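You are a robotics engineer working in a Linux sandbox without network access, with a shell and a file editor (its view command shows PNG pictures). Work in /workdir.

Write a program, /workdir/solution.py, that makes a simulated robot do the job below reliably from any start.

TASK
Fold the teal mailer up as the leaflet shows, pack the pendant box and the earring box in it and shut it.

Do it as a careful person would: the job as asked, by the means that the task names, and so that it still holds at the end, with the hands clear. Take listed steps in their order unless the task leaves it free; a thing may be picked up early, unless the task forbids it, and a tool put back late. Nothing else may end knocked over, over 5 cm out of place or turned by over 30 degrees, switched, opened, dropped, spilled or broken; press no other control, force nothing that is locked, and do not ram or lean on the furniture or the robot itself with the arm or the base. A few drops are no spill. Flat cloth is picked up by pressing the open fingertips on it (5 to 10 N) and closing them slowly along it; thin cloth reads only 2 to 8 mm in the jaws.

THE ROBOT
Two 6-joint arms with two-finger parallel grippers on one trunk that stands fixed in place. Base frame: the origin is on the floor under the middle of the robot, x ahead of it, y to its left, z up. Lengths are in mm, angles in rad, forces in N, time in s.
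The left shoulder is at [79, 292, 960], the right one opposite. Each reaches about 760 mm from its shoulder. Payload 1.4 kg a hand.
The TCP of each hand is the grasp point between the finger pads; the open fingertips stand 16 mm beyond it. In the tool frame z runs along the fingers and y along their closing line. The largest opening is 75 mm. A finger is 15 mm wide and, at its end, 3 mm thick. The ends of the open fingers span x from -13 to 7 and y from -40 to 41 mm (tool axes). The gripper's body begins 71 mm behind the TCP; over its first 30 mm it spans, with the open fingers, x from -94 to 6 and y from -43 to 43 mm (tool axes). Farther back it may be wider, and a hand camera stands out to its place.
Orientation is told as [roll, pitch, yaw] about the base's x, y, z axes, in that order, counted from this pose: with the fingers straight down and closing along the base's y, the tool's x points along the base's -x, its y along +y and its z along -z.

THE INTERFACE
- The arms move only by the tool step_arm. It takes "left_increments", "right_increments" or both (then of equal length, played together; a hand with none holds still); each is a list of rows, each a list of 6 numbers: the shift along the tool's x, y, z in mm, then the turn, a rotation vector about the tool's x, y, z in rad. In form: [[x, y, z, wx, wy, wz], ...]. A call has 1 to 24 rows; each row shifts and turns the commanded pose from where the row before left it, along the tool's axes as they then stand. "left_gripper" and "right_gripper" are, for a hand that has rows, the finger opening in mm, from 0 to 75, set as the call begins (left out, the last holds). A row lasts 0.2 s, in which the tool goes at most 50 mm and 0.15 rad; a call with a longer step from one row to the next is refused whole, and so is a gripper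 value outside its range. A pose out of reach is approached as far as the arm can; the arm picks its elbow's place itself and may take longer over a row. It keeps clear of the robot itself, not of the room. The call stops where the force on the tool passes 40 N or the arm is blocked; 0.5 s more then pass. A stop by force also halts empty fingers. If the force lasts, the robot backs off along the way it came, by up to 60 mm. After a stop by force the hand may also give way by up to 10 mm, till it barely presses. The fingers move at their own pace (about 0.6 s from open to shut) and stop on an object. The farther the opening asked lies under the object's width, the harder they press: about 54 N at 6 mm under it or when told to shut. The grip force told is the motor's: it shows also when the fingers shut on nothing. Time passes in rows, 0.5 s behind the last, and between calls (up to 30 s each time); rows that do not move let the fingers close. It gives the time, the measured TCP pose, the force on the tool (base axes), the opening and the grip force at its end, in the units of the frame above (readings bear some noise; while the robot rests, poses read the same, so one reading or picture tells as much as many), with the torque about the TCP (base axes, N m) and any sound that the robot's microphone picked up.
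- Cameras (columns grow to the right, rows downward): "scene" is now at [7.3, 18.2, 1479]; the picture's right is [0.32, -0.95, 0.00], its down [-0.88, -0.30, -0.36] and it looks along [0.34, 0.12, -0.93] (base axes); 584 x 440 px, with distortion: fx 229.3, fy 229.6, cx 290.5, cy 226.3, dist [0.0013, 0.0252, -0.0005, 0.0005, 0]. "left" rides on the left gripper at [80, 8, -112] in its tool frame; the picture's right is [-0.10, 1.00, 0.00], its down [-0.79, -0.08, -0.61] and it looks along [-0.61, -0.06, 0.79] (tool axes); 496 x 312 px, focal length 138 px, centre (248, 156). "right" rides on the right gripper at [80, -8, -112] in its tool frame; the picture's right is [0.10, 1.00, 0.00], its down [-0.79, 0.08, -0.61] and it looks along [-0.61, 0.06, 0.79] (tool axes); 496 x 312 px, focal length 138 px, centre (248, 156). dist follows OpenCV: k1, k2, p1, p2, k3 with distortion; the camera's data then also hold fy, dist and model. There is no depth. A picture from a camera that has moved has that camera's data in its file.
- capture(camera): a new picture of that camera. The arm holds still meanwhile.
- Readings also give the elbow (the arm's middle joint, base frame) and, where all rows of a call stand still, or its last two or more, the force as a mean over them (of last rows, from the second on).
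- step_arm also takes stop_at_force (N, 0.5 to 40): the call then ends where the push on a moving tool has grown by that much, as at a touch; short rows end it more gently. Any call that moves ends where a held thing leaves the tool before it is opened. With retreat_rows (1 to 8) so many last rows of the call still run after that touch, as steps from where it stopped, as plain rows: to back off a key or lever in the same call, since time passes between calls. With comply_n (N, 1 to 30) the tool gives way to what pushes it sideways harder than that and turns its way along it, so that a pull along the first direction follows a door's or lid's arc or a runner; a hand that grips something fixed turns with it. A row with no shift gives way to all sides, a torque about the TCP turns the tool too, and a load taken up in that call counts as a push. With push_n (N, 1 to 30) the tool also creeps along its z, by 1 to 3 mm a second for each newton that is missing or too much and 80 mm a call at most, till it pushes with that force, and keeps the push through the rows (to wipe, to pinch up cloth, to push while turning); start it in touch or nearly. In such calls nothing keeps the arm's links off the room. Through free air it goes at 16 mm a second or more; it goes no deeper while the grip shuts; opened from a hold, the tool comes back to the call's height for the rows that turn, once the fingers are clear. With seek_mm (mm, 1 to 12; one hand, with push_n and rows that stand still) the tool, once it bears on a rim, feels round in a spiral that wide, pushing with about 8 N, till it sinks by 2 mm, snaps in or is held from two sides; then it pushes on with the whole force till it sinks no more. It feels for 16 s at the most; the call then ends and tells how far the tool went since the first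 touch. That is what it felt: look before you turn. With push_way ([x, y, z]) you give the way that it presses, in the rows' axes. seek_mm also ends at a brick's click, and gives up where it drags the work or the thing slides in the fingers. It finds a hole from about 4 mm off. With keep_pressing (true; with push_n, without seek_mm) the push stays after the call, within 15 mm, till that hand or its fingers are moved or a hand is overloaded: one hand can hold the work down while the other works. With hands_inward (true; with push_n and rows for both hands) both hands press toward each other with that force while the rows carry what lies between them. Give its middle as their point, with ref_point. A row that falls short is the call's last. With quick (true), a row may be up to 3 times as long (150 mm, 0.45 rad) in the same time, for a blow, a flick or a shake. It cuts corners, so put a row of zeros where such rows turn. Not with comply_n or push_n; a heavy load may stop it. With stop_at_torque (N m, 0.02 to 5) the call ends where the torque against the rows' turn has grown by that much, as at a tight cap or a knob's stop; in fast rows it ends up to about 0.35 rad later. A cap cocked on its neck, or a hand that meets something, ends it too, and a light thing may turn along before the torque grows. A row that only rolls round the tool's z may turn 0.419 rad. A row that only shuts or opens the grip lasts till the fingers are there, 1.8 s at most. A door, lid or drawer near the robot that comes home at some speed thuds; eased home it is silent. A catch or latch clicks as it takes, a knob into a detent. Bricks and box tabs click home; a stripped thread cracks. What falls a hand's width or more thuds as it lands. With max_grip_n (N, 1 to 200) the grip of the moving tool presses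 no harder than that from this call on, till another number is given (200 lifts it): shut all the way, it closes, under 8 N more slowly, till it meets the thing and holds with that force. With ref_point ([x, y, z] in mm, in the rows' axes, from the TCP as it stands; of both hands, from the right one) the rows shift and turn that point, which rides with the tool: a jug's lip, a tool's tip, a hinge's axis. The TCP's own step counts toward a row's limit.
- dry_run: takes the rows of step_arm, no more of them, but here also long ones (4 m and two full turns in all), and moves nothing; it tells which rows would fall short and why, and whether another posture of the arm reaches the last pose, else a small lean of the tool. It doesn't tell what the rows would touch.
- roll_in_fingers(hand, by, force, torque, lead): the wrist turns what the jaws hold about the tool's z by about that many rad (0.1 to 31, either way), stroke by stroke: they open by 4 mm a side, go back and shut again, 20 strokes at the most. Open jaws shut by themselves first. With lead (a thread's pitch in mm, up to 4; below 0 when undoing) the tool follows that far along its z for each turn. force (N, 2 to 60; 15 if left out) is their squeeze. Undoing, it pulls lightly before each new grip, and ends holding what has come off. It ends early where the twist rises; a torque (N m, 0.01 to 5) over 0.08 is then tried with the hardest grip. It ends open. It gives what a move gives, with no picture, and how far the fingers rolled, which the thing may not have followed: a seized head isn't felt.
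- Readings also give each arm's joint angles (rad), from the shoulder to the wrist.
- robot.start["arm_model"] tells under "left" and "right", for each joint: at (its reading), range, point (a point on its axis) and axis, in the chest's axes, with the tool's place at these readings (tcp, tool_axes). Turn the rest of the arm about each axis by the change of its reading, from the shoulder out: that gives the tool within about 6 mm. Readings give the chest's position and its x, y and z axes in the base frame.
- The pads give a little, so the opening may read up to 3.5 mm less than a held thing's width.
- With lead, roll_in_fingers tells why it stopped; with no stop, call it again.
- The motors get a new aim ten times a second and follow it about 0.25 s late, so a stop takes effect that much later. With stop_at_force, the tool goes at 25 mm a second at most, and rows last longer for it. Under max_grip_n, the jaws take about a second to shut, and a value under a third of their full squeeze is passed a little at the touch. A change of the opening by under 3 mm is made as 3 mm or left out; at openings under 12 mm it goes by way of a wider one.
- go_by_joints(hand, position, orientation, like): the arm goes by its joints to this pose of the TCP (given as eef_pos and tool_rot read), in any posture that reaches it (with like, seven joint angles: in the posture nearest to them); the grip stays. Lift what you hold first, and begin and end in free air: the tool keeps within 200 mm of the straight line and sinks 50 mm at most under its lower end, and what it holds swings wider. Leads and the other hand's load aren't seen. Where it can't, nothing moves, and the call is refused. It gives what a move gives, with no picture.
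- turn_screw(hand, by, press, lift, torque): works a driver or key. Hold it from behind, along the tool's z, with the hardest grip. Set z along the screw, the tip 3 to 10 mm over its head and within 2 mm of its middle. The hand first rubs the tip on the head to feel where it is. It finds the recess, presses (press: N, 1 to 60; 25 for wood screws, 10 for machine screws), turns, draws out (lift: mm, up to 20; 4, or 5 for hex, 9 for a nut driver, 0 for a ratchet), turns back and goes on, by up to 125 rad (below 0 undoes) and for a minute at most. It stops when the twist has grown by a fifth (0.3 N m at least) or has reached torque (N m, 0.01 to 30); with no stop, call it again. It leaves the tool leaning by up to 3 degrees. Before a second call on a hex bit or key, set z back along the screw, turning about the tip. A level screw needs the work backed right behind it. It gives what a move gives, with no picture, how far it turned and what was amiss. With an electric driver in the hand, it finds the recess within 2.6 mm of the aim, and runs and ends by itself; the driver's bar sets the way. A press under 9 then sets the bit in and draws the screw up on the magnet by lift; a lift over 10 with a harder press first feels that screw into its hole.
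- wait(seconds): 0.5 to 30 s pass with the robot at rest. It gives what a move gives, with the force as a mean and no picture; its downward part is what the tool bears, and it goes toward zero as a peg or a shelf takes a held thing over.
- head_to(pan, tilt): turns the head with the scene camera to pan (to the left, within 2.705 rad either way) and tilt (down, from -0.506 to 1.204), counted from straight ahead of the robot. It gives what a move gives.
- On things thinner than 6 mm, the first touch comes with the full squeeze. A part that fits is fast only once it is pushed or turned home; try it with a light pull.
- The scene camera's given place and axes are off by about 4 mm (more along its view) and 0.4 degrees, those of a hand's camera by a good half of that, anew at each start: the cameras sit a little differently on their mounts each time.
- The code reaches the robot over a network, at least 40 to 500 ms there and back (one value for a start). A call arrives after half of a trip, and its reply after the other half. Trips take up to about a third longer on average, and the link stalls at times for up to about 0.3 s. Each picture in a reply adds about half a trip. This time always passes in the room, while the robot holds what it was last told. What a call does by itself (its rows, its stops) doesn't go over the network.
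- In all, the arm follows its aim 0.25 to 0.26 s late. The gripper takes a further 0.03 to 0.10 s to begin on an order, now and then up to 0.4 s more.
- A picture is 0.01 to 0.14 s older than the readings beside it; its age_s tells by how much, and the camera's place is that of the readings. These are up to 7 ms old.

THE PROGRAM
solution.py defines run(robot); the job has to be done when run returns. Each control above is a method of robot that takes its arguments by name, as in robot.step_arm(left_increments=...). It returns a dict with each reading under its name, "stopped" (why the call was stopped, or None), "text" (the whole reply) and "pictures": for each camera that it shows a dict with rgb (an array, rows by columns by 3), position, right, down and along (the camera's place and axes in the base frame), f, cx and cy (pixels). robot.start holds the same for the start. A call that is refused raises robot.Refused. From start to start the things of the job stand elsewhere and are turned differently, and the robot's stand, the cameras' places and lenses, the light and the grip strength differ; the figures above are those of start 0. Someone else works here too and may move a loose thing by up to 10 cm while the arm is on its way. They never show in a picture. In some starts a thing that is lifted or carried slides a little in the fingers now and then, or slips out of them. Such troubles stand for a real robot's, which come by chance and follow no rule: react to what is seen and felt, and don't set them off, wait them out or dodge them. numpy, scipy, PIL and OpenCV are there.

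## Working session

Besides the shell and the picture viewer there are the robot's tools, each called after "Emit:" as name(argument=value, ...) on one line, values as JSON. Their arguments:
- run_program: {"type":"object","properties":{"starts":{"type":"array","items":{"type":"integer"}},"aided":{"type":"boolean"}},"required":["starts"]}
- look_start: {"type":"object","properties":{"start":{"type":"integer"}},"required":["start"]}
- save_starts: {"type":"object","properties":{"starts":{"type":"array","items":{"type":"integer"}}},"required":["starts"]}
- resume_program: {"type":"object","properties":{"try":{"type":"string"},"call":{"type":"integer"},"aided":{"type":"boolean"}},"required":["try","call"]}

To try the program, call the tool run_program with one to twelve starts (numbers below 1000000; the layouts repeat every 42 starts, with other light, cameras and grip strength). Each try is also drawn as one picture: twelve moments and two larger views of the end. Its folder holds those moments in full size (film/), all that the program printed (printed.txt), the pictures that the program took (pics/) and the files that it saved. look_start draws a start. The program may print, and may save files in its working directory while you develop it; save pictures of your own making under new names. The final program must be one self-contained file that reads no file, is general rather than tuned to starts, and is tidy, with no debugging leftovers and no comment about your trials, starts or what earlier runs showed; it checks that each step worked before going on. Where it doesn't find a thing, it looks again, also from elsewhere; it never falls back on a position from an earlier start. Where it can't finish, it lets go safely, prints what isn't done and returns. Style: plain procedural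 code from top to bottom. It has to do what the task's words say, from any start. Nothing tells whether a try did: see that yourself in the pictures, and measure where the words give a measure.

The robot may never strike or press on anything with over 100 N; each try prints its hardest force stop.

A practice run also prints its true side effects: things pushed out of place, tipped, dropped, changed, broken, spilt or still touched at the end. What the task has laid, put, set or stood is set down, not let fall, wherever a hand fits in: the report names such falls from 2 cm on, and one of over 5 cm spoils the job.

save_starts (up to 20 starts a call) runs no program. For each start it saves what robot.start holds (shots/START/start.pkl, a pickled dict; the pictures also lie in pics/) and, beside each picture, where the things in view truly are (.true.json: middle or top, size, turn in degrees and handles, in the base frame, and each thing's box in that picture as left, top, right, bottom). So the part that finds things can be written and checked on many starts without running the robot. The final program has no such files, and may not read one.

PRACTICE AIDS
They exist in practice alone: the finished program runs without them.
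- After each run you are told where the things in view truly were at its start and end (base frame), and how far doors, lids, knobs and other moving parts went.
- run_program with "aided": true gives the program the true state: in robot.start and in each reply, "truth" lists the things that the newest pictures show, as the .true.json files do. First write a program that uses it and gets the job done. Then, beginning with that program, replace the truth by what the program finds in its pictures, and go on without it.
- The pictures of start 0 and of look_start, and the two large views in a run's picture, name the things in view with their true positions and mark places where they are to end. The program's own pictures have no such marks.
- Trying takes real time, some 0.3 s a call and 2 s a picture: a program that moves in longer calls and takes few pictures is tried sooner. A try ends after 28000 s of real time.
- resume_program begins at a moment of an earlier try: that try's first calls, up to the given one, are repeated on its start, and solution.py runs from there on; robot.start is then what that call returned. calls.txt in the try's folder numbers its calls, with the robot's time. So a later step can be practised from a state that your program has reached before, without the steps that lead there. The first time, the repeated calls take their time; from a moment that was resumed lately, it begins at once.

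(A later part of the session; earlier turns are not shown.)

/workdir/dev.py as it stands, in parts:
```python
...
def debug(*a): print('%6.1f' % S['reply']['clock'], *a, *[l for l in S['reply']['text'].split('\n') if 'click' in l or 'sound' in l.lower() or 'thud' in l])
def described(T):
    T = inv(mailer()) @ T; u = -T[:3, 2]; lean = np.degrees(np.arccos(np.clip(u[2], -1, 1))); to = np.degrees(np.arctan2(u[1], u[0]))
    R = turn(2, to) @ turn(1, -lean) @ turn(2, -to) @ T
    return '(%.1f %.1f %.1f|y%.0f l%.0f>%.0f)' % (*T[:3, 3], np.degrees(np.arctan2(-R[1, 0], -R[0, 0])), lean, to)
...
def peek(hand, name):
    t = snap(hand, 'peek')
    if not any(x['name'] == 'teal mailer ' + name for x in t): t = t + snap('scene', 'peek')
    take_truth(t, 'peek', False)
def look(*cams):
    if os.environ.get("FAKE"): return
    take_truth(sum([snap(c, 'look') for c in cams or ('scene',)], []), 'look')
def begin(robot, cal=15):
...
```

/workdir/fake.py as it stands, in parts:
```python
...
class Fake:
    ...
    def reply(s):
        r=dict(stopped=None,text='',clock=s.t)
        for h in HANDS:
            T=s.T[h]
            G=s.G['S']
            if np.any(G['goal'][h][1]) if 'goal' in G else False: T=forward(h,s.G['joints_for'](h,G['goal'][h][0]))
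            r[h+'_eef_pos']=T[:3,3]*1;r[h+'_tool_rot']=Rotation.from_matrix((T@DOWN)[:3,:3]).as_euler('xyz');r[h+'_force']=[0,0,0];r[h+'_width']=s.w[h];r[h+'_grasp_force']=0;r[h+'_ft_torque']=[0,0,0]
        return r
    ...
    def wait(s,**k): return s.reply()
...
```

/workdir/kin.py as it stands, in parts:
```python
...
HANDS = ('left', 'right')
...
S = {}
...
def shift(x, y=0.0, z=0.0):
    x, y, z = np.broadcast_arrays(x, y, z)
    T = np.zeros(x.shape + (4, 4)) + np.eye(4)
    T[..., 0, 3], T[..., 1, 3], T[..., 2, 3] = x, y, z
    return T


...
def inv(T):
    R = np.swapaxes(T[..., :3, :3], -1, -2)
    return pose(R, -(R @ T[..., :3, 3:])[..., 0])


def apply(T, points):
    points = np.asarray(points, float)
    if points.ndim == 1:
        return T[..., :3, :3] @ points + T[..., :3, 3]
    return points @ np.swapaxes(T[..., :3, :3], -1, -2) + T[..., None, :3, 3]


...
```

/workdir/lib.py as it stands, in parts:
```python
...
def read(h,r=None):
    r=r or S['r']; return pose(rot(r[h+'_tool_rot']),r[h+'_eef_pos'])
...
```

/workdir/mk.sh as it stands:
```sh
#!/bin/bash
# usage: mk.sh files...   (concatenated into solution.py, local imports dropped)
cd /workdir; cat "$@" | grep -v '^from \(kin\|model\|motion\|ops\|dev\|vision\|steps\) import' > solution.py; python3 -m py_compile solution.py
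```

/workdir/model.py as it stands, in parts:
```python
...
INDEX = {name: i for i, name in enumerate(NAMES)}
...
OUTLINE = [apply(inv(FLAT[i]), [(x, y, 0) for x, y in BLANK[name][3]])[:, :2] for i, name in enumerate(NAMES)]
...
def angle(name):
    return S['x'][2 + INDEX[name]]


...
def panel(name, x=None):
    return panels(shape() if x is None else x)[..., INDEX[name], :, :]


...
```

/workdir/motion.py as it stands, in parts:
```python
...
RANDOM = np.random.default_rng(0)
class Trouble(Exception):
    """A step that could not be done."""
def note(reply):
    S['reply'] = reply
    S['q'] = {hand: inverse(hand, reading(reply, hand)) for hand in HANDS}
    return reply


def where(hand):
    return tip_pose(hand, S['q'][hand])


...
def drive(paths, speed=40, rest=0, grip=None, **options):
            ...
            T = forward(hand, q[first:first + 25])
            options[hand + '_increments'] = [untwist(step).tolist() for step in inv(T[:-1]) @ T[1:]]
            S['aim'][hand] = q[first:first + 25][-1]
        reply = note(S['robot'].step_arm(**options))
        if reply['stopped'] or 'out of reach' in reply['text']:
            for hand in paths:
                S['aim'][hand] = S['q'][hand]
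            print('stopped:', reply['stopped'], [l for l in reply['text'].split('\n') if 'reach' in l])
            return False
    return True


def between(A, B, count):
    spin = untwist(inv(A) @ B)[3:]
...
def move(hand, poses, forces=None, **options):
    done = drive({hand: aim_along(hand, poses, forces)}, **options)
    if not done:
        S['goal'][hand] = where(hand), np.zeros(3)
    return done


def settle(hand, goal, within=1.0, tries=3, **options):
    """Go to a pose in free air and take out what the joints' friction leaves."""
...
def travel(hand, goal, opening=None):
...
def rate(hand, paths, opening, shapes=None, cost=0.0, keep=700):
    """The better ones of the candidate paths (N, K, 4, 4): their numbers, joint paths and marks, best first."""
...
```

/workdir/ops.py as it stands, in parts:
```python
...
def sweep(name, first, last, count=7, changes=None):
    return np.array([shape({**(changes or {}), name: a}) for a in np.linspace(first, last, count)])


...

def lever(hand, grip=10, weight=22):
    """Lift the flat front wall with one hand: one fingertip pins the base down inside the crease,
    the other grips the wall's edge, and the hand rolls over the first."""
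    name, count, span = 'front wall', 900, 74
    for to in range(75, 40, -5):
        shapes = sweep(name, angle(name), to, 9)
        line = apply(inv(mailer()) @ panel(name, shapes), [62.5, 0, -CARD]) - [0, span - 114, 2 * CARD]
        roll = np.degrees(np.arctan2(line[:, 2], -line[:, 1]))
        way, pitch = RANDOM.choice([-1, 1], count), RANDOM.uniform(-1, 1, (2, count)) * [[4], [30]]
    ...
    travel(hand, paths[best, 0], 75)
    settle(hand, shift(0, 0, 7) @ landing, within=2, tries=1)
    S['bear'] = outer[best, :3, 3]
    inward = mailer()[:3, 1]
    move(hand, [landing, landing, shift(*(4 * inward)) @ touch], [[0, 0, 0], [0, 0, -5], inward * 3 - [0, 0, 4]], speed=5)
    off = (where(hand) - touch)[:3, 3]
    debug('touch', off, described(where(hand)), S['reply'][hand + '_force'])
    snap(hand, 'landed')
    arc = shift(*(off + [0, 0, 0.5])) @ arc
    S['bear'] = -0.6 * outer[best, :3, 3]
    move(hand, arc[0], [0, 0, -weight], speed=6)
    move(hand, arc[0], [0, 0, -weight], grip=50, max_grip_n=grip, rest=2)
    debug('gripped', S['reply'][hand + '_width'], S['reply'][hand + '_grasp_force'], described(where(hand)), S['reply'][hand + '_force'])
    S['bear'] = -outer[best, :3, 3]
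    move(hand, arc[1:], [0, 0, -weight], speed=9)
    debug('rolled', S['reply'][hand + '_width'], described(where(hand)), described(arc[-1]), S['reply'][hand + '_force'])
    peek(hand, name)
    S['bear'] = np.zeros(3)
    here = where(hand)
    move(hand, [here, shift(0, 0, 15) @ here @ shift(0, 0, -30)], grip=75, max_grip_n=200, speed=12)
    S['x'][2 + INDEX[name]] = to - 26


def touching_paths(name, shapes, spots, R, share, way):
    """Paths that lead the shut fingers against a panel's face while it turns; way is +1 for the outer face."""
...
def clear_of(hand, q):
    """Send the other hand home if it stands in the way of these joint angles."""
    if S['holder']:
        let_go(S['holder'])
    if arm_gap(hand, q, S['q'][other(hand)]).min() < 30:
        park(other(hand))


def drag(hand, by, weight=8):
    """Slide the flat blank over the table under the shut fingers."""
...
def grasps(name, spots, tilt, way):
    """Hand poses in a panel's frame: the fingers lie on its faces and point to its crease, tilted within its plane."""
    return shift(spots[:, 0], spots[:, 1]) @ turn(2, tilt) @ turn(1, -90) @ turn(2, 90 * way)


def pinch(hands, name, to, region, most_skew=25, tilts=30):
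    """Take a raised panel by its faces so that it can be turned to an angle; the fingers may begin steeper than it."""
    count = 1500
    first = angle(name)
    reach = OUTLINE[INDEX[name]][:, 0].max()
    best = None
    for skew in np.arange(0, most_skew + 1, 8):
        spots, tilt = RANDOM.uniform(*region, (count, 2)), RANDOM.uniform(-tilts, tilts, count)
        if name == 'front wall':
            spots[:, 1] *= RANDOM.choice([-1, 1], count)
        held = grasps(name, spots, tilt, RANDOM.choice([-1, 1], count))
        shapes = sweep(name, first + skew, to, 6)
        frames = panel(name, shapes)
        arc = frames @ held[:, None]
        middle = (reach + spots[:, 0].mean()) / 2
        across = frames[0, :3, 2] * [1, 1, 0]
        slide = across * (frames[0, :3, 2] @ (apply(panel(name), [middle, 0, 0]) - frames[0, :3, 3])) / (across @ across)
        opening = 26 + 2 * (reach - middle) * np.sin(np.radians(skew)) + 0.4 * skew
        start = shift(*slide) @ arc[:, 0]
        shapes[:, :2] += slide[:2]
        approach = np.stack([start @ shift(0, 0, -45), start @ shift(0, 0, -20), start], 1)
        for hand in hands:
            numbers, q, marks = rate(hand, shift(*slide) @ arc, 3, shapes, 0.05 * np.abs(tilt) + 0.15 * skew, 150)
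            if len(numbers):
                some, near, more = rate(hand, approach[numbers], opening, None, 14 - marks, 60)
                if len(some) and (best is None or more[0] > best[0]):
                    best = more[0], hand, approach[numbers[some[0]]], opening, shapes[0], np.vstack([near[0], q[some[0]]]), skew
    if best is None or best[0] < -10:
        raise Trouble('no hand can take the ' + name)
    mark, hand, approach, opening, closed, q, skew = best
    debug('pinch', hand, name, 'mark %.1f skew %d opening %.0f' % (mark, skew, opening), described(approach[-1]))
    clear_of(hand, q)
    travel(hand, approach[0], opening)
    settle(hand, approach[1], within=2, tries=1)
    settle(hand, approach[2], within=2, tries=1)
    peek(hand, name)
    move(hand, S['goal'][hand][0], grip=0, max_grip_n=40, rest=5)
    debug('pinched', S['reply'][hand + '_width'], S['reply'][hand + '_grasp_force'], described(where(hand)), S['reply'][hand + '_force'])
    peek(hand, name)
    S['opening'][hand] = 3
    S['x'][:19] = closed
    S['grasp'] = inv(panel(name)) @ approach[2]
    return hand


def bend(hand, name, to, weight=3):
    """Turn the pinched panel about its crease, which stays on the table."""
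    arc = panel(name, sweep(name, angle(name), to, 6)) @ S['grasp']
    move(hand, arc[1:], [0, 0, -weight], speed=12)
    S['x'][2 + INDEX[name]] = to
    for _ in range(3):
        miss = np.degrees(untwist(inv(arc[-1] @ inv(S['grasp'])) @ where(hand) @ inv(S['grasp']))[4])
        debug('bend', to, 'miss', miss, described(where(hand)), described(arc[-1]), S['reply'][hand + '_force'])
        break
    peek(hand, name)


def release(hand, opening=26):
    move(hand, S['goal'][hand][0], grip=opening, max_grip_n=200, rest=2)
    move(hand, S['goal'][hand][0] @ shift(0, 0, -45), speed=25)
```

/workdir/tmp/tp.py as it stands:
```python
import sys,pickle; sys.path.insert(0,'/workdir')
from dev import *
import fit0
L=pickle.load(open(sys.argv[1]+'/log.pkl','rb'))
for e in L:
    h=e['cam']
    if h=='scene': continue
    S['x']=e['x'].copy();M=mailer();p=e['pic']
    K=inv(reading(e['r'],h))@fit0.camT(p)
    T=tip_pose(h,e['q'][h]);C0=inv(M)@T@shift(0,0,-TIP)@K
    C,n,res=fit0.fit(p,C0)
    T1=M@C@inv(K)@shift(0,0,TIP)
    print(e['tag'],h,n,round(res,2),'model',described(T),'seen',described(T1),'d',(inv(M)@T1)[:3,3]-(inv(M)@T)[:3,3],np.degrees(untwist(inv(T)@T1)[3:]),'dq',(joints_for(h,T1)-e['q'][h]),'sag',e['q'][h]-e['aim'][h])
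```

Emit:
run_program(starts=[15], aided=true)

```text
start 15: the program ran to its end; ended at 75 s after 56 calls; force stops 0; side effects: none; picture: runs/027_start15/film.png
truly, at the start (base frame, mm): teal mailer middle [446.0, 45.0, 741.0], turned -75.0 degrees; pendant box middle [646.0, -106.0, 762.0], turned -159.0 degrees; teal mailer inside top [450.0, 46.0, 743.0], turned -75.0 degrees; earring box middle [674.0, -192.0, 761.0], turned -159.0 degrees; teal mailer left inner wall middle [398.0, 233.0, 741.0], turned to -0.0 degrees (shut 90.0, open 0.0); mailer leaflet middle [601.0, 436.0, 873.0], turned -47.0 degrees; teal mailer left wall top middle [406.0, 200.0, 741.0], turned to -0.0 degrees (shut 90.0, open 0.0); teal mailer left outer wall middle [415.0, 166.0, 741.0], turned to -0.0 degrees (shut 90.0, open 0.0); teal mailer left front ear middle [339.0, 133.0, 741.0], turned to -0.0 degrees (shut 90.0, open 0.0); teal mailer left back ear middle [497.0, 175.0, 741.0], turned to 0.0 degrees (shut 90.0, open 0.0)
truly, at the end (base frame, mm): teal mailer middle [476.0, 42.0, 742.0], turned -73.0 degrees; pendant box middle [646.0, -106.0, 762.0], turned -159.0 degrees; teal mailer inside top [479.0, 43.0, 743.0], turned -73.0 degrees; earring box middle [674.0, -192.0, 761.0], turned -159.0 degrees; teal mailer front wall middle [397.0, 18.0, 745.0], turned to 6.8 degrees (shut 90.0, open 0.0); teal mailer left front ear middle [365.0, 126.0, 745.0], turned to 0.0 degrees (shut 90.0, open 0.0); teal mailer left outer wall middle [439.0, 162.0, 742.0], turned to 0.1 degrees (shut 90.0, open 0.0); teal mailer left wall top middle [429.0, 195.0, 742.0], turned to -0.0 degrees (shut 90.0, open 0.0); teal mailer right front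 ear middle [431.0, -89.0, 745.0], turned to 0.0 degrees (shut 90.0, open 0.0); teal mailer back wall middle [555.0, 66.0, 742.0], turned to 0.0 degrees (shut 90.0, open 0.0); teal mailer left inner wall middle [419.0, 227.0, 742.0], turned to -0.0 degrees (shut 90.0, open 0.0); teal mailer left back ear middle [521.0, 174.0, 742.0], turned to 0.0 degrees (shut 90.0, open 0.0); teal mailer right outer wall middle [512.0, -77.0, 742.0], turned to 0.0 degrees (shut 90.0, open 0.0); teal mailer right wall top middle [522.0, -111.0, 742.0], turned to -0.0 degrees (shut 90.0, open 0.0); teal mailer right back ear middle [587.0, -42.0, 742.0], turned to 0.0 degrees (shut 90.0, open 0.0); teal mailer lid middle [633.0, 90.0, 742.0], turned to -0.0 degrees (shut 90.0, open 0.0)
truly, parts that move: teal mailer left inner wall turns from 90 (shut) to 0 (open) degrees: -0 at the start, -0 to -0 on the way, -0 at the end; teal mailer left wall top turns from 90 (shut) to 0 (open) degrees: -0 at the start, -0 to -0 on the way, -0 at the end; teal mailer left outer wall turns from 90 (shut) to 0 (open) degrees: -0 at the start, -0 to 0.1 on the way, 0.1 at the end; teal mailer left front ear turns from 90 (shut) to 0 (open) degrees: -0 at the start, -0 to -0 on the way, 0 at the end; teal mailer left back ear turns from 90 (shut) to 0 (open) degrees: 0 at the start, 0 to 0 on the way, 0 at the end; teal mailer front wall turns from 90 (shut) to 0 (open) degrees: 0 at the start, 0 to 22.4 on the way, 6.8 at the end; teal mailer right front ear turns from 90 (shut) to 0 (open) degrees: -0 at the start, -0 to -0 on the way, 0 at the end; teal mailer back wall turns from 90 (shut) to 0 (open) degrees: -0 at the start, -0 to -0 on the way, 0 at the end
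```

```bash
cd /workdir && R=$(ls -d runs/* | tail -1); cat $R/out.txt | cut -c1-170; python3 tmp/tp.py $R | grep -v "^peek\|^look" | sed 's/dq.*//' 
```

```text
   0.0 TRUTH  ([446.0, 45.0, 741.0], -75.0, 0)  ?fw,bw,l,tf,llw,rfe,rbe,row,rwt,riw,rlw
   0.0 ATTEMPT -35 1 share 0.2 speed 9 grip 10 weight 22
   6.5 touch [ 1.6 -0.9  0.7] (-33.8 -75.9 4.7|y1 l6>-94) [-6.1, 1.6, 6.4]
  14.3 gripped 73.8 11.4 (-32.2 -78.4 0.4|y-0 l1>-123) [-3.8, 4.1, 21.0] [0.15, -0.63, -0.03]
  16.1 rolled 73.0 7.2 (-32.6 -75.2 9.6|y0 l13>92) (-33.8 -74.4 11.2|y0 l13>90) [-5.3, 3.6, 20.2]
  16.1 TRUTH peek ([447.0, 45.0, 741.0], -75.0, 0) fw 17.2 ?l,tf,llw,rlw
  19.2 TRUTH look ([452.0, 43.0, 742.0], -75.0, 0) fw 1.6 ?tf,llw,riw,rlw
  19.2 ATTEMPT -35 1 share 0.2 speed 3 grip 10 weight 22
  24.0 touch [5.2 0.4 0.9] (-34.0 -72.1 5.0|y1 l6>-92) [-4.6, -0.5, 5.6]
  31.9 gripped 72.2 12.6 (-33.0 -75.2 0.2|y0 l1>-107) [-3.3, 0.6, 20.4] [0.21, -0.66, -0.07]
  35.6 rolled 71.2 6.5 (-32.9 -72.9 9.6|y0 l13>91) (-34.0 -70.6 11.2|y-0 l13>90) [-5.3, 2.1, 20.0]
  35.6 TRUTH peek ([456.0, 44.0, 741.0], -75.0, 0) fw 18.5 ?l,tf,llw,rlw
  38.6 TRUTH look ([460.0, 43.0, 742.0], -74.0, 0) fw 3.3 ?tf,llw,riw,rlw
  38.6 ATTEMPT -70 1 share 0.0 speed 9 grip 15 weight 26
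  43.8 touch [3.5 0.1 0.9] (-69.2 -73.8 5.0|y0 l6>-93) [-5.0, 0.9, 4.7]
  51.6 gripped 73.3 10.1 (-67.1 -76.2 0.0|y-0 l2>-125) [-2.2, 2.4, 25.0] [0.08, -0.08, -0.14]
  54.0 rolled 72.2 12.3 (-67.7 -72.6 8.7|y0 l13>93) (-69.2 -72.3 11.2|y-0 l13>90) [-4.8, 2.4, 23.9]
  54.0 TRUTH peek ([464.0, 44.0, 741.0], -74.0, 0) fw 19.6 ?l,tf,riw,rlw
  56.8 TRUTH look ([466.0, 43.0, 742.0], -74.0, 0) fw 4.7 ?l,tf,riw,rlw
  56.8 ATTEMPT -35 1 share 0.4 speed 9 grip 15 weight 26
  61.9 touch [4. 0. 1.] (-33.9 -73.3 5.1|y1 l6>-93) [-2.5, -3.2, 7.8]
  69.8 gripped 73.4 12.6 (-32.7 -77.2 -0.6|y-0 l1>-125) [-3.7, 2.4, 24.8] [0.17, -0.56, -0.11]
  72.2 rolled 72.2 13.8 (-32.7 -73.8 9.3|y-0 l13>92) (-33.9 -71.8 11.2|y-0 l13>90) [-7.0, 2.5, 24.6]
  72.2 TRUTH peek ([468.0, 43.0, 741.0], -74.0, 0) fw 22.4 ?tf,llw,riw,rlw
  75.2 TRUTH look ([476.0, 42.0, 742.0], -73.0, 0) fw 6.8 ?tf,llw,riw,rlw
  75.2 ATTEMPT -35 -1 share 0.2 speed 6 grip 10 weight 22
no room for the left hand at its goal
landed left 151 0.19 model (-33.8 -75.9 4.7|y1 l6>-94) seen (-36.3 -77.9 5.7|y0 l6>-97) d [-2.6 -2.1  1. ] [ 0.4 -0.3  0.4] 
pressed left 130 0.25 model (-32.0 -78.8 0.4|y-0 l2>-126) seen (-35.8 -77.0 3.0|y-0 l2>-125) d [-3.8  1.8  2.6] [-0.3 -0.2  0.3] 
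gripped left 130 0.23 model (-32.2 -78.4 0.4|y-0 l1>-123) seen (-35.7 -76.6 3.2|y-0 l2>-121) d [-3.5  1.8  2.8] [-0.4 -0.2  0.3] 
landed left 150 0.22 model (-34.0 -72.1 5.0|y1 l6>-92) seen (-36.4 -77.2 5.2|y0 l6>-93) d [-2.3 -5.1  0.2] [ 0.3 -0.2  0.2] 
pressed left 128 0.25 model (-32.5 -75.5 0.3|y-0 l2>-119) seen (-36.2 -76.8 2.2|y-0 l2>-117) d [-3.7 -1.4  1.9] [-0.5 -0.2  0. ] 
gripped left 126 0.22 model (-33.0 -75.2 0.2|y0 l1>-107) seen (-35.9 -77.2 2.2|y-0 l2>-109) d [-2.9 -2.1  2. ] [-0.5 -0.2  0.2] 
landed left 169 0.21 model (-69.2 -73.8 5.0|y0 l6>-93) seen (-71.8 -77.1 5.3|y0 l6>-95) d [-2.6 -3.2  0.3] [ 0.2 -0.2  0.3] 
pressed left 156 0.26 model (-66.9 -76.2 0.0|y-0 l2>-125) seen (-71.3 -76.5 1.6|y-0 l2>-114) d [-4.4 -0.3  1.6] [-0.7  0.  -0. ] 
gripped left 160 0.29 model (-67.1 -76.2 0.0|y-0 l2>-125) seen (-71.2 -76.5 1.8|y-0 l2>-116) d [-4.1 -0.4  1.7] [-0.7 -0.   0.1] 
landed left 145 0.25 model (-33.9 -73.3 5.1|y1 l6>-93) seen (-36.6 -75.8 4.4|y-0 l6>-94) d [-2.7 -2.5 -0.7] [ 0.2 -0.2  0.7] 
pressed left 125 0.33 model (-32.5 -77.5 -0.3|y-0 l1>-123) seen (-36.6 -76.2 0.7|y-1 l2>-110) d [-4.1  1.3  1. ] [-0.9  0.   0.5] 
gripped left 126 0.27 model (-32.7 -77.2 -0.6|y-0 l1>-125) seen (-36.4 -76.3 0.6|y-1 l2>-109) d [-3.6  0.8  1.2] [-0.9  0.1  0.6] 
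```

```bash
cd /workdir
python3 - <<'E'
s=open('ops.py').read()
s=s.replace("def lever(hand, grip=10, weight=22):","def lever(hand, grip=12, weight=24):")
s=s.replace("arc = shift(*(off + [0, 0, 0.5])) @ arc\n    S['bear'] = -0.6 * outer","arc = shift(*(off * [1, 1, 0] - 2 * inward)) @ arc\n    S['bear'] = -0.2 * outer")
s=s.replace("""    here = where(hand)
    move(hand, [here, shift(0, 0, 15) @ here @ shift(0, 0, -30)], grip=75, max_grip_n=200, speed=12)
""","""    here = where(hand)
    if S['reply'][hand + '_width'] < 56:
        here = shift(0, 0, 25) @ here
        move(hand, here, speed=12)
    move(hand, [shift(0, 0, 4) @ here, shift(0, 0, 20) @ here @ shift(0, 0, -30)], grip=75, max_grip_n=200, speed=12)
""")
open('ops.py','w').write(s)
E
cat > x1.py <<'E'
from dev import *
def job(robot):
    begin(robot)
    drag('left', np.array([-80, 15.]))
    look('left', 'scene')
    lever('left')
    look('left', 'scene')
    if angle('front wall') < 20: return
    hand = pinch(HANDS, 'front wall', 114, ((30, 28), (40, 75)))
    for a, hold in ((80, 0), (80, 3), (80, 12), (95, 0), (95, 30), (110, 5)):
        bend(hand, 'front wall', a)
        if hold: note(robot.wait(seconds=hold)); peek(hand, 'front wall')
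        move(hand, S['goal'][hand][0], grip=50, rest=1); peek(hand, 'front wall')
        note(robot.wait(seconds=2)); look(hand)
        move(hand, panel('front wall') @ S['grasp'])
        move(hand, S['goal'][hand][0], grip=0, rest=3); S['opening'][hand] = 3
    release(hand)
    look(hand, 'scene')
E
./mk.sh kin.py model.py motion.py ops.py dev.py x1.py && python3 fake.py 15 | grep -v TRUTH | head -8
```

```text
   5.5 press (-16.2 -14.3 3.1|y-21 l2>-127) [0, 0, 0] [ 0.  -0.5 -0.2  1.4 -1.9 -0. ]
   8.2 dragged (-50.7 -88.0 3.1|y-21 l2>-127) (-50.7 -88.0 3.1|y-21 l2>-127) [0, 0, 0]
  10.2 lever left 70 mark 7.549194383828311 (-31.5 -77.0 1.5|y-0 l2>-100) (-31.5 -84.2 4.1|y0 l6>-94) (-31.5 -57.1 34.1|y16 l63>121)
  14.7 touch [3.9 1.  0. ] (-31.5 -73.2 4.1|y0 l6>-94) [0, 0, 0]
  17.7 gripped 50.0 0 (-31.5 -75.0 1.5|y-0 l2>-100) [0, 0, 0]
  21.4 rolled 50.0 (-31.5 -55.1 34.1|y16 l63>121) (-31.5 -55.1 34.1|y16 l63>121) [0, 0, 0]
  25.8 pinch left front wall mark 7.1 skew 24 opening 47 (35.1 -87.8 38.6|y-1 l22>-97)
  33.2 pinched 0.0 0 (35.1 -87.8 38.6|y-1 l22>-97) [0, 0, 0]
```

Emit:
run_program(starts=[15], aided=true)

```text
start 15: the program ran to its end; ended at 30 s after 22 calls; force stops 0; side effects: none; picture: runs/028_start15/film.png
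truly, at the start (base frame, mm): teal mailer middle [446.0, 45.0, 741.0], turned -75.0 degrees; pendant box middle [646.0, -106.0, 762.0], turned -159.0 degrees; teal mailer inside top [450.0, 46.0, 743.0], turned -75.0 degrees; earring box middle [674.0, -192.0, 761.0], turned -159.0 degrees; teal mailer left inner wall middle [398.0, 233.0, 741.0], turned to -0.0 degrees (shut 90.0, open 0.0); mailer leaflet middle [601.0, 436.0, 873.0], turned -47.0 degrees; teal mailer left wall top middle [406.0, 200.0, 741.0], turned to -0.0 degrees (shut 90.0, open 0.0); teal mailer left outer wall middle [415.0, 166.0, 741.0], turned to -0.0 degrees (shut 90.0, open 0.0); teal mailer left front ear middle [339.0, 133.0, 741.0], turned to -0.0 degrees (shut 90.0, open 0.0); teal mailer left back ear middle [497.0, 175.0, 741.0], turned to 0.0 degrees (shut 90.0, open 0.0)
truly, at the end (base frame, mm): teal mailer middle [401.0, 59.0, 742.0], turned -76.0 degrees; pendant box middle [646.0, -106.0, 762.0], turned -159.0 degrees; teal mailer inside top [405.0, 60.0, 743.0], turned -76.0 degrees; earring box middle [674.0, -192.0, 761.0], turned -159.0 degrees; teal mailer left front ear middle [298.0, 149.0, 754.0], turned to 0.1 degrees (shut 90.0, open 0.0); teal mailer left outer wall middle [371.0, 180.0, 742.0], turned to 0.3 degrees (shut 90.0, open 0.0); teal mailer left wall top middle [363.0, 214.0, 742.0], turned to -0.1 degrees (shut 90.0, open 0.0); teal mailer front wall middle [324.0, 40.0, 754.0], turned to 24.3 degrees (shut 90.0, open 0.0); teal mailer left inner wall middle [355.0, 247.0, 742.0], turned to -0.1 degrees (shut 90.0, open 0.0); teal mailer left back ear middle [454.0, 188.0, 742.0], turned to 0.4 degrees (shut 90.0, open 0.0); teal mailer back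 wall middle [482.0, 79.0, 742.0], turned to -0.0 degrees (shut 90.0, open 0.0); teal mailer left lid wing middle [536.0, 200.0, 742.0], turned to 0.2 degrees (shut 90.0, open 0.0); teal mailer right front ear middle [352.0, -69.0, 754.0], turned to 0.0 degrees (shut 90.0, open 0.0); teal mailer lid middle [561.0, 98.0, 742.0], turned to 0.0 degrees (shut 90.0, open 0.0); teal mailer right outer wall middle [431.0, -62.0, 742.0], turned to -0.0 degrees (shut 90.0, open 0.0); teal mailer right back ear middle [507.0, -31.0, 742.0], turned to 0.0 degrees (shut 90.0, open 0.0)
truly, parts that move: teal mailer left inner wall turns from 90 (shut) to 0 (open) degrees: -0 at the start, -0.1 to -0 on the way, -0.1 at the end; teal mailer left wall top turns from 90 (shut) to 0 (open) degrees: -0 at the start, -0.1 to -0 on the way, -0.1 at the end; teal mailer left outer wall turns from 90 (shut) to 0 (open) degrees: -0 at the start, -0 to 1.9 on the way, 0.3 at the end; teal mailer left front ear turns from 90 (shut) to 0 (open) degrees: -0 at the start, -0 to 0.1 on the way, 0.1 at the end; teal mailer left back ear turns from 90 (shut) to 0 (open) degrees: 0 at the start, 0 to 0.4 on the way, 0.4 at the end; teal mailer front wall turns from 90 (shut) to 0 (open) degrees: 0 at the start, 0 to 55 on the way, 24.3 at the end; teal mailer back wall turns from 90 (shut) to 0 (open) degrees: -0 at the start, -0 to -0 on the way, -0 at the end; teal mailer right front ear turns from 90 (shut) to 0 (open) degrees: -0 at the start, -0 to -0 on the way, 0 at the end
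```

```bash
cd /workdir && R=$(ls -d runs/* | tail -1); cat $R/out.txt | sed 's/?.*//'
```

```text
   0.0 TRUTH  ([446.0, 45.0, 741.0], -75.0, 0)  
   6.0 press (-14.5 -16.0 2.9|y-20 l2>-149) [1.6, -1.6, 9.5] [ 0.  -0.8  0.3  0.8 -1.2 -0.4]
   8.7 dragged (-46.7 -85.6 3.2|y-22 l2>-148) (-50.7 -88.0 3.1|y-21 l2>-127) [4.7, -0.8, 7.4]
  10.6 TRUTH look ([390.0, 56.0, 742.0], -76.0, 0)  
  10.6 lever left 65 mark 9.706355620011163 (-75.2 -77.0 1.6|y-0 l2>-96) (-75.2 -84.2 4.2|y0 l6>-92) (-75.2 -59.6 33.0|y14 l59>123)
  15.8 touch [ 2.2 -0.2  0.5] (-74.5 -75.1 4.7|y1 l6>-96) [-3.6, 0.4, 4.4]
  23.5 gripped 72.6 9.2 (-72.6 -79.2 0.7|y-0 l2>-125) [-0.9, 2.8, 25.3]
  27.1 rolled 58.6 (-77.3 -58.7 26.3|y16 l57>122) (-74.5 -59.5 33.0|y14 l59>123) [-9.1, -3.0, 23.2]
  27.1 TRUTH peek ([397.0, 58.0, 742.0], -75.0, 0) fw 54.9 low 0.8 
  29.9 TRUTH look ([401.0, 59.0, 742.0], -76.0, 0) fw 24.3 
Traceback (most recent call last):
  File "solution.py", line 788, in run
    try: job(robot)
         ~~~^^^^^^^
  File "solution.py", line 799, in job
    hand = pinch(HANDS, 'front wall', 114, ((30, 28), (40, 75)))
  File "solution.py", line 705, in pinch
    raise Trouble('no hand can take the ' + name)
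<run_path>.Trouble: no hand can take the front wall
```

```bash
cd /workdir && python3 - <<'E'
s=open('ops.py').read()
s=s.replace("def lever(hand, grip=12, weight=24):","def lever(hand, grip=8, weight=25):")
s=s.replace("""    peek(hand, name)
    S['bear'] = np.zeros(3)
    here = where(hand)
""","""    peek(hand, name)
    note(S['robot'].wait(seconds=6))
    debug('held', S['reply'][hand + '_width'])
    peek(hand, name)
    S['bear'] = np.zeros(3)
    here = where(hand)
""")
open('ops.py','w').write(s)
E
./mk.sh kin.py model.py motion.py ops.py dev.py x1.py
```

```text
(no output)
```

Emit:
run_program(starts=[15], aided=true)

```text
start 15: the program ran to its end; ended at 177 s after 93 calls; force stops 3, the hardest at 40 N; side effects: none; picture: runs/029_start15/film.png
truly, at the start (base frame, mm): teal mailer middle [446.0, 45.0, 741.0], turned -75.0 degrees; pendant box middle [646.0, -106.0, 762.0], turned -159.0 degrees; teal mailer inside top [450.0, 46.0, 743.0], turned -75.0 degrees; earring box middle [674.0, -192.0, 761.0], turned -159.0 degrees; teal mailer left inner wall middle [398.0, 233.0, 741.0], turned to -0.0 degrees (shut 90.0, open 0.0); mailer leaflet middle [601.0, 436.0, 873.0], turned -47.0 degrees; teal mailer left wall top middle [406.0, 200.0, 741.0], turned to -0.0 degrees (shut 90.0, open 0.0); teal mailer left outer wall middle [415.0, 166.0, 741.0], turned to -0.0 degrees (shut 90.0, open 0.0); teal mailer left front ear middle [339.0, 133.0, 741.0], turned to -0.0 degrees (shut 90.0, open 0.0); teal mailer left back ear middle [497.0, 175.0, 741.0], turned to 0.0 degrees (shut 90.0, open 0.0)
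truly, at the end (base frame, mm): teal mailer middle [530.0, 128.0, 742.0], turned -77.0 degrees; pendant box middle [685.0, -100.0, 762.0], turned -172.0 degrees; teal mailer inside top [533.0, 129.0, 743.0], turned -77.0 degrees; earring box middle [693.0, -188.0, 761.0], turned -173.0 degrees; teal mailer right front ear middle [483.0, 2.0, 762.0], turned to 0.5 degrees (shut 90.0, open 0.0); teal mailer front wall middle [457.0, 111.0, 763.0], turned to 43.7 degrees (shut 90.0, open 0.0); teal mailer right outer wall middle [558.0, 6.0, 742.0], turned to 0.4 degrees (shut 90.0, open 0.0); teal mailer right wall top middle [565.0, -28.0, 742.0], turned to -0.3 degrees (shut 90.0, open 0.0); teal mailer right inner wall middle [573.0, -61.0, 742.0], turned to -0.3 degrees (shut 90.0, open 0.0); teal mailer right back ear middle [634.0, 36.0, 742.0], turned to 0.5 degrees (shut 90.0, open 0.0); teal mailer back wall middle [611.0, 146.0, 742.0], turned to -0.8 degrees (shut 90.0, open 0.0); teal mailer left front ear middle [433.0, 221.0, 762.0], turned to 0.0 degrees (shut 90.0, open 0.0); teal mailer right lid wing middle [713.0, 62.0, 742.0], turned to 0.5 degrees (shut 90.0, open 0.0); teal mailer left outer wall middle [502.0, 250.0, 742.0], turned to 0.2 degrees (shut 90.0, open 0.0); teal mailer lid middle [690.0, 165.0, 742.0], turned to 0.1 degrees (shut 90.0, open 0.0); teal mailer left back ear middle [584.0, 256.0, 743.0], turned to 1.2 degrees (shut 90.0, open 0.0)
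truly, parts that move: teal mailer left inner wall turns from 90 (shut) to 0 (open) degrees: -0 at the start, -0 to -0 on the way, -0 at the end; teal mailer left wall top turns from 90 (shut) to 0 (open) degrees: -0 at the start, -0 to -0 on the way, -0 at the end; teal mailer left outer wall turns from 90 (shut) to 0 (open) degrees: -0 at the start, -0 to 0.8 on the way, 0.2 at the end; teal mailer left front ear turns from 90 (shut) to 0 (open) degrees: -0 at the start, -0 to 0.1 on the way, 0 at the end; teal mailer left back ear turns from 90 (shut) to 0 (open) degrees: 0 at the start, 0 to 1.3 on the way, 1.2 at the end; teal mailer front wall turns from 90 (shut) to 0 (open) degrees: 0 at the start, 0 to 93.3 on the way, 43.7 at the end; teal mailer back wall turns from 90 (shut) to 0 (open) degrees: -0 at the start, -0.8 to 4.2 on the way, -0.8 at the end; teal mailer right outer wall turns from 90 (shut) to 0 (open) degrees: -0 at the start, -3.9 to 0.5 on the way, 0.4 at the end
```

```bash
cd /workdir && R=$(ls -d runs/* | tail -1); cat $R/out.txt | sed 's/?.*//'
```

```text
   0.0 TRUTH  ([446.0, 45.0, 741.0], -75.0, 0)  
   6.0 press (-14.2 -16.2 2.9|y-21 l2>-156) [0.0, 0.4, 6.8] [ 0.1 -0.6 -0.1  1.2 -1.  -0.1]
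   8.7 dragged (-47.2 -85.6 3.3|y-22 l2>-144) (-50.7 -88.0 3.1|y-21 l2>-127) [4.9, -0.4, 9.2]
  10.6 TRUTH look ([390.0, 57.0, 741.0], -76.0, 0)  
  10.6 lever left 65 mark 9.717574505156044 (-75.2 -77.0 1.6|y-0 l2>-96) (-75.2 -84.2 4.2|y0 l6>-92) (-75.2 -59.6 33.0|y14 l59>123)
  15.7 touch [ 0.3 -0.1  0.5] (-75.1 -76.9 4.6|y1 l6>-94) [-4.8, -0.8, 4.7]
  23.5 gripped 72.8 9.3 (-73.2 -81.7 0.7|y-0 l2>-126) [-1.6, 2.8, 25.1]
  27.1 rolled 59.8 (-77.5 -61.9 26.0|y15 l57>122) (-75.0 -61.4 33.0|y14 l59>123) [-10.7, -2.3, 24.6]
  27.1 TRUTH peek ([394.0, 59.0, 742.0], -74.0, 0) fw 55.7 
  33.8 held 58.9
  33.8 TRUTH peek ([395.0, 59.0, 742.0], -74.0, 0) fw 55.5 
  37.0 TRUTH look ([398.0, 60.0, 742.0], -75.0, 0) fw 28.4 
  37.0 pinch right front wall mark -5.9 skew 24 opening 47 (65.9 -100.0 32.0|y7 l41>-61)
  48.2 TRUTH peek ([398.0, 60.0, 742.0], -75.0, 0) fw 28.4 
  51.3 pinched 0.0 9.8 (64.0 -96.2 34.5|y7 l42>-60) [-0.9, -2.0, -0.8]
  51.3 TRUTH peek ([405.0, 62.0, 742.0], -74.0, 0) fw 28.5 
  53.2 bend 80 miss 1.1387793081208106 (71.2 -55.5 36.7|y1 l20>-32) (65.9 -58.2 39.4|y2 l21>-27) [-0.6, -1.4, 0.5]
  53.2 TRUTH peek ([406.0, 62.0, 741.0], -74.0, 0) fw 27.9 
  54.3 TRUTH peek ([404.0, 61.0, 742.0], -75.0, 0) fw 26.1 
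  57.0 TRUTH look ([404.0, 61.0, 742.0], -75.0, 0) fw 26.1 
stopped: stopped in row 8 (right hand): the force on the tool passed its limit at 40 N (the readings are from after the stop); the commanded pose is now the measured one []
  65.8 bend 80 miss 4.49339565332925 (61.4 -41.3 47.6|y3 l25>-34) (65.9 -58.2 39.4|y2 l21>-27) [-1.0, -1.2, 10.3]
  65.8 TRUTH peek ([428.0, 77.0, 742.0], -74.0, 0) fw 70.6 
  69.5 TRUTH peek ([428.0, 77.0, 742.0], -74.0, 0) fw 70.6 
  70.5 TRUTH peek ([436.0, 78.0, 742.0], -72.0, 0) fw 37.6 
  73.2 TRUTH look ([436.0, 78.0, 742.0], -72.0, 0) fw 37.6 
stopped: stopped in row 9 (right hand): the force on the tool passed its limit at 40 N (the readings are from after the stop); the commanded pose is now the measured one []
  80.8 bend 80 miss 2.7343184582741094 (63.2 -47.8 44.5|y2 l23>-33) (65.9 -58.2 39.4|y2 l21>-27) [-1.1, -0.3, 6.4]
  80.8 TRUTH peek ([451.0, 90.0, 741.0], -73.0, 0) fw 74.7 rfe 0.5 
  93.5 TRUTH peek ([451.0, 90.0, 741.0], -73.0, 0) fw 74.6 rfe 0.5 
  94.6 TRUTH peek ([453.0, 87.0, 742.0], -72.0, 0) fw 42.3 rfe 0.5 
  97.2 TRUTH look ([453.0, 87.0, 742.0], -72.0, 0) fw 42.3 rfe 0.5 
 105.3 bend 95 miss 2.52276150066327 (65.1 -39.0 42.3|y-0 l19>7) (65.9 -48.1 39.9|y-1 l20>14) [-0.2, 0.0, 10.0]
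 105.3 TRUTH peek ([465.0, 97.0, 742.0], -72.0, 0) fw 90.5 rfe 0.5 
 106.8 TRUTH peek ([468.0, 96.0, 742.0], -72.0, 1) fw 52.7 bw 0.6 rfe 0.5 
 109.5 TRUTH look ([468.0, 96.0, 742.0], -72.0, 1) fw 52.7 bw 0.6 rfe 0.5 
 117.2 bend 95 miss 0.6077866518165396 (66.1 -46.3 39.1|y-1 l19>13) (65.9 -48.1 39.9|y-1 l20>14) [-2.7, -0.9, 5.0]
 117.2 TRUTH peek ([472.0, 102.0, 741.0], -73.0, 0) fw 93.3 rfe 0.5 row 0.5 
 147.8 TRUTH peek ([472.0, 102.0, 741.0], -73.0, 0) fw 93.2 rfe 0.5 
 148.9 TRUTH peek ([472.0, 102.0, 742.0], -73.0, 1) fw 65.1 bw 0.7 rfe 0.5 
 151.6 TRUTH look ([472.0, 102.0, 742.0], -73.0, 1) fw 64.9 bw 0.7 rfe 0.5 
 160.1 bend 110 miss 17.22805878593739 (58.8 10.9 73.4|y-1 l21>7) (65.9 -38.3 37.7|y-3 l27>45) [1.9, 1.8, -0.1]
 160.1 TRUTH peek ([503.0, 118.0, 749.0], -73.0, 5) fw 91.6 bw 4.0 l 1.1 lbe 1.1 low 0.5 rfe 0.5 rbe 0.5 row -2.0 rlw 0.5 
 165.8 TRUTH peek ([519.0, 124.0, 762.0], -73.0, 10) fw 82.7 bw 4.2 l 3.4 lbe 1.3 low 0.8 rfe 0.5 rbe 0.5 row -3.9 rwt -1.3 riw -1.0 rlw 0.5 
 167.4 TRUTH peek ([529.0, 128.0, 742.0], -77.0, 0) fw 56.1 lbe 1.2 rfe 0.5 rbe 0.5 rlw 0.5 
 170.0 TRUTH look ([529.0, 128.0, 742.0], -77.0, 0) fw 56.1 lbe 1.2 rfe 0.5 rbe 0.5 rlw 0.5 
stopped: stopped in row 4 (right hand): the force on the tool passed its limit at 40 N (the readings are from after the stop); the commanded pose is now the measured one []
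 176.9 TRUTH look ([530.0, 128.0, 742.0], -77.0, 0) fw 43.7 bw -0.8 lbe 1.2 rfe 0.5 rbe 0.5 rlw 0.5 
```

```bash
cd /workdir
python3 - <<'E'
s=open('ops.py').read()
s=s.replace("move(hand, arc[0], [0, 0, -weight], grip=50, max_grip_n=grip, rest=2)","move(hand, arc[0], [0, 0, -weight], grip=50, max_grip_n=grip)")
s=s.replace("""    move(hand, arc[1:], [0, 0, -weight], speed=9)
""","""    move(hand, arc[1:4], [0, 0, -weight], speed=9)
    debug('half', S['reply'][hand + '_width'], S['reply'][hand + '_grasp_force'])
    move(hand, arc[4:], [0, 0, -weight], speed=9, max_grip_n=3)
""")
s=s.replace("note(S['robot'].wait(seconds=6))","note(S['robot'].wait(seconds=15))")
a=s.index('def pinch(');b=s.index('def bend(')
s=s[:a]+'''def pinch(hands, name, to, region, most_skew=25, tilts=30):
    """Take a raised panel by its faces so that it can be turned to an angle; the fingers may begin steeper than it."""
    count = 1500
    first = angle(name)
    reach = OUTLINE[INDEX[name]][:, 0].max()
    best = None
    for skew in np.arange(0, most_skew + 1, 8):
        spots, tilt = RANDOM.uniform(*region, (count, 2)), RANDOM.uniform(-tilts, tilts, count)
        if name == 'front wall':
            spots[:, 1] *= RANDOM.choice([-1, 1], count)
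        held = grasps(name, spots, tilt, RANDOM.choice([-1, 1], count))
        shapes = sweep(name, first + skew, to, 6)
        frames = panel(name, shapes)
        arc = frames @ held[:, None]
        middle = [(reach + spots[:, 0].mean()) / 2, 0, 0]
        opening = 24 + 2 * (reach - middle[0]) * np.sin(np.radians(skew))
        start = shift(*(apply(panel(name), middle) - apply(frames[0], middle))) @ arc[:, 0]
        approach = np.stack([start @ shift(0, 0, -45), start @ shift(0, 0, -25), start, arc[:, 0]], 1)
        for hand in hands:
            numbers, q, marks = rate(hand, arc, 3, shapes, 0.05 * np.abs(tilt) + 0.15 * skew, 150)
            if len(numbers):
                some, near, more = rate(hand, approach[numbers, :3], opening, None, 14 - marks, 60)
                if len(some) and (best is None or more[0] > best[0]):
                    best = more[0], hand, approach[numbers[some[0]]], opening, np.vstack([near[0], q[some[0]]]), skew
    if best is None or best[0] < -10:
        raise Trouble('no hand can take the ' + name)
    mark, hand, approach, opening, q, skew = best
    debug('pinch', hand, name, 'mark %.1f skew %d opening %.0f' % (mark, skew, opening), described(approach[2]))
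    clear_of(hand, q)
    travel(hand, approach[0], opening)
    settle(hand, approach[1], within=2, tries=1)
    settle(hand, approach[2], within=2, tries=1)
    move(hand, approach[3], grip=0, max_grip_n=200, speed=6, rest=1)
    debug('pinched', S['reply'][hand + '_width'], S['reply'][hand + '_grasp_force'], described(where(hand)), S['reply'][hand + '_force'])
    S['opening'][hand] = 3
    S['x'][2 + INDEX[name]] += skew
    S['grasp'] = inv(panel(name)) @ approach[3]
    peek(hand, name)
    return hand


'''+s[b:]
a=s.index('def release(')
s=s[:a]+'''def release(hand, opening=26):
    move(hand, S['goal'][hand][0], grip=opening, max_grip_n=200)
    move(hand, S['goal'][hand][0] @ shift(0, 0, -45), speed=25)
'''
open('ops.py','w').write(s)
E
cat > x1.py <<'E'
from dev import *
def job(robot):
    begin(robot)
    drag('left', np.array([-80, 15.]))
    look('left', 'scene')
    lever('left')
    look('left', 'scene')
    if angle('front wall') < 20: return
    for a, hold, back in ((120, 0, 66), (120, 10, 72), (120, 20, 78), (120, 30, 85), (135, 0, 92)):
        hand = pinch(HANDS, 'front wall', a, ((34, 28), (42, 75)))
        bend(hand, 'front wall', a)
        if hold: note(robot.wait(seconds=hold))
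        bend(hand, 'front wall', back, 1)
        release(hand)
        look(hand)
    note(robot.wait(seconds=30))
    look(hand)
E
./mk.sh kin.py model.py motion.py ops.py dev.py x1.py && python3 fake.py 15 | grep -v TRUTH | grep -i "pinch \|lever\|troub\|error"
```

```text
  10.2 lever left 70 mark 7.549194383828311 (-31.5 -77.0 1.5|y-0 l2>-100) (-31.5 -84.2 4.1|y0 l6>-94) (-31.5 -57.1 34.1|y16 l63>121)
  26.5 pinch left front wall mark 6.9 skew 24 opening 34 (54.9 -84.5 28.7|y-2 l24>-116)
  40.3 pinch left front wall mark 10.7 skew 0 opening 24 (30.0 -68.1 38.8|y-1 l25>-102)
  50.7 pinch left front wall mark 11.1 skew 0 opening 24 (-54.2 -64.3 40.9|y-0 l18>-91)
  60.9 pinch left front wall mark 11.1 skew 0 opening 24 (-60.1 -60.2 42.4|y-0 l12>-98)
  70.5 pinch left front wall mark 9.7 skew 0 opening 24 (-73.0 -55.1 42.9|y-1 l18>-165)
```

```bash
cd /workdir && python3 - <<'E'
s=open('motion.py').read()
s=s.replace("""            return False
    return True


def between""","""            if 'passed its limit' in (reply['stopped'] or ''):
                for hand in paths:
                    S['goal'][hand] = where(hand), np.zeros(3)
                raise Trouble('a hand met something')
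            return False
    return True


def between""")
open('motion.py','w').write(s)
E
./mk.sh kin.py model.py motion.py ops.py dev.py x1.py
```

```text
(no output)
```

Emit:
run_program(starts=[15], aided=true)

```text
start 15: the program ran to its end; ended at 47 s after 26 calls; force stops 0; side effects: none; picture: runs/030_start15/film.png
truly, at the start (base frame, mm): teal mailer middle [446.0, 45.0, 741.0], turned -75.0 degrees; pendant box middle [646.0, -106.0, 762.0], turned -159.0 degrees; teal mailer inside top [450.0, 46.0, 743.0], turned -75.0 degrees; earring box middle [674.0, -192.0, 761.0], turned -159.0 degrees; teal mailer left inner wall middle [398.0, 233.0, 741.0], turned to -0.0 degrees (shut 90.0, open 0.0); mailer leaflet middle [601.0, 436.0, 873.0], turned -47.0 degrees; teal mailer left wall top middle [406.0, 200.0, 741.0], turned to -0.0 degrees (shut 90.0, open 0.0); teal mailer left outer wall middle [415.0, 166.0, 741.0], turned to -0.0 degrees (shut 90.0, open 0.0); teal mailer left front ear middle [339.0, 133.0, 741.0], turned to -0.0 degrees (shut 90.0, open 0.0); teal mailer left back ear middle [497.0, 175.0, 741.0], turned to 0.0 degrees (shut 90.0, open 0.0)
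truly, at the end (base frame, mm): teal mailer middle [415.0, 67.0, 742.0], turned -75.0 degrees; pendant box middle [646.0, -106.0, 762.0], turned -159.0 degrees; teal mailer inside top [419.0, 68.0, 743.0], turned -75.0 degrees; earring box middle [674.0, -192.0, 761.0], turned -159.0 degrees; teal mailer left outer wall middle [382.0, 187.0, 742.0], turned to 0.4 degrees (shut 90.0, open 0.0); teal mailer left front ear middle [307.0, 154.0, 744.0], turned to 0.1 degrees (shut 90.0, open 0.0); teal mailer left wall top middle [373.0, 221.0, 742.0], turned to 0.3 degrees (shut 90.0, open 0.0); teal mailer front wall middle [335.0, 45.0, 744.0], turned to 4.5 degrees (shut 90.0, open 0.0); teal mailer left inner wall middle [364.0, 253.0, 742.0], turned to 0.2 degrees (shut 90.0, open 0.0); teal mailer left back ear middle [464.0, 197.0, 742.0], turned to 0.3 degrees (shut 90.0, open 0.0); teal mailer back wall middle [495.0, 88.0, 742.0], turned to 0.1 degrees (shut 90.0, open 0.0); teal mailer left lid wing middle [546.0, 211.0, 742.0], turned to 0.0 degrees (shut 90.0, open 0.0); teal mailer right front ear middle [366.0, -64.0, 744.0], turned to -0.0 degrees (shut 90.0, open 0.0); teal mailer lid middle [574.0, 110.0, 742.0], turned to -0.0 degrees (shut 90.0, open 0.0); teal mailer right outer wall middle [448.0, -54.0, 742.0], turned to 0.0 degrees (shut 90.0, open 0.0); teal mailer right back ear middle [523.0, -21.0, 742.0], turned to 0.0 degrees (shut 90.0, open 0.0)
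truly, parts that move: teal mailer left inner wall turns from 90 (shut) to 0 (open) degrees: -0 at the start, -0 to 0.2 on the way, 0.2 at the end; teal mailer left wall top turns from 90 (shut) to 0 (open) degrees: -0 at the start, -0 to 0.3 on the way, 0.3 at the end; teal mailer left outer wall turns from 90 (shut) to 0 (open) degrees: -0 at the start, -0 to 0.4 on the way, 0.4 at the end; teal mailer left front ear turns from 90 (shut) to 0 (open) degrees: -0 at the start, -0 to 0.1 on the way, 0.1 at the end; teal mailer left back ear turns from 90 (shut) to 0 (open) degrees: 0 at the start, 0 to 0.3 on the way, 0.3 at the end; teal mailer front wall turns from 90 (shut) to 0 (open) degrees: 0 at the start, 0 to 22.4 on the way, 4.5 at the end; teal mailer back wall turns from 90 (shut) to 0 (open) degrees: -0 at the start, -0 to 1.5 on the way, 0.1 at the end; teal mailer right front ear turns from 90 (shut) to 0 (open) degrees: -0 at the start, -0 to -0 on the way, -0 at the end
```

```bash
cd /workdir && R=$(ls -d runs/* | tail -1); cat $R/out.txt | sed 's/?.*//' | tail -n +4
```

```text
  10.6 TRUTH look ([391.0, 56.0, 742.0], -75.0, 0)  
  10.6 lever left 65 mark 9.720118449453205 (-75.2 -77.0 1.6|y-0 l2>-96) (-75.2 -84.2 4.2|y0 l6>-92) (-75.2 -59.6 33.0|y14 l59>123)
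  15.8 touch [3.2 0.2 0.8] (-74.6 -74.1 5.0|y0 l6>-94) [-4.0, 0.2, 4.6]
  23.2 gripped 73.0 4.7 (-73.3 -78.5 0.5|y-0 l1>-123) [-2.6, 2.4, 27.0]
  25.3 half 71.5 5.4
  27.8 rolled 47.5 (-77.2 -48.4 19.3|y12 l55>123) (-74.5 -58.5 33.0|y14 l59>123) [-3.8, 0.2, 27.6]
  27.8 TRUTH peek ([395.0, 58.0, 741.0], -74.0, 0) fw 4.5 
  43.5 held 47.7
  43.5 TRUTH peek ([396.0, 58.0, 741.0], -74.0, 0) fw 4.5 
  47.1 TRUTH look ([415.0, 67.0, 742.0], -75.0, 0) fw 4.5 
```

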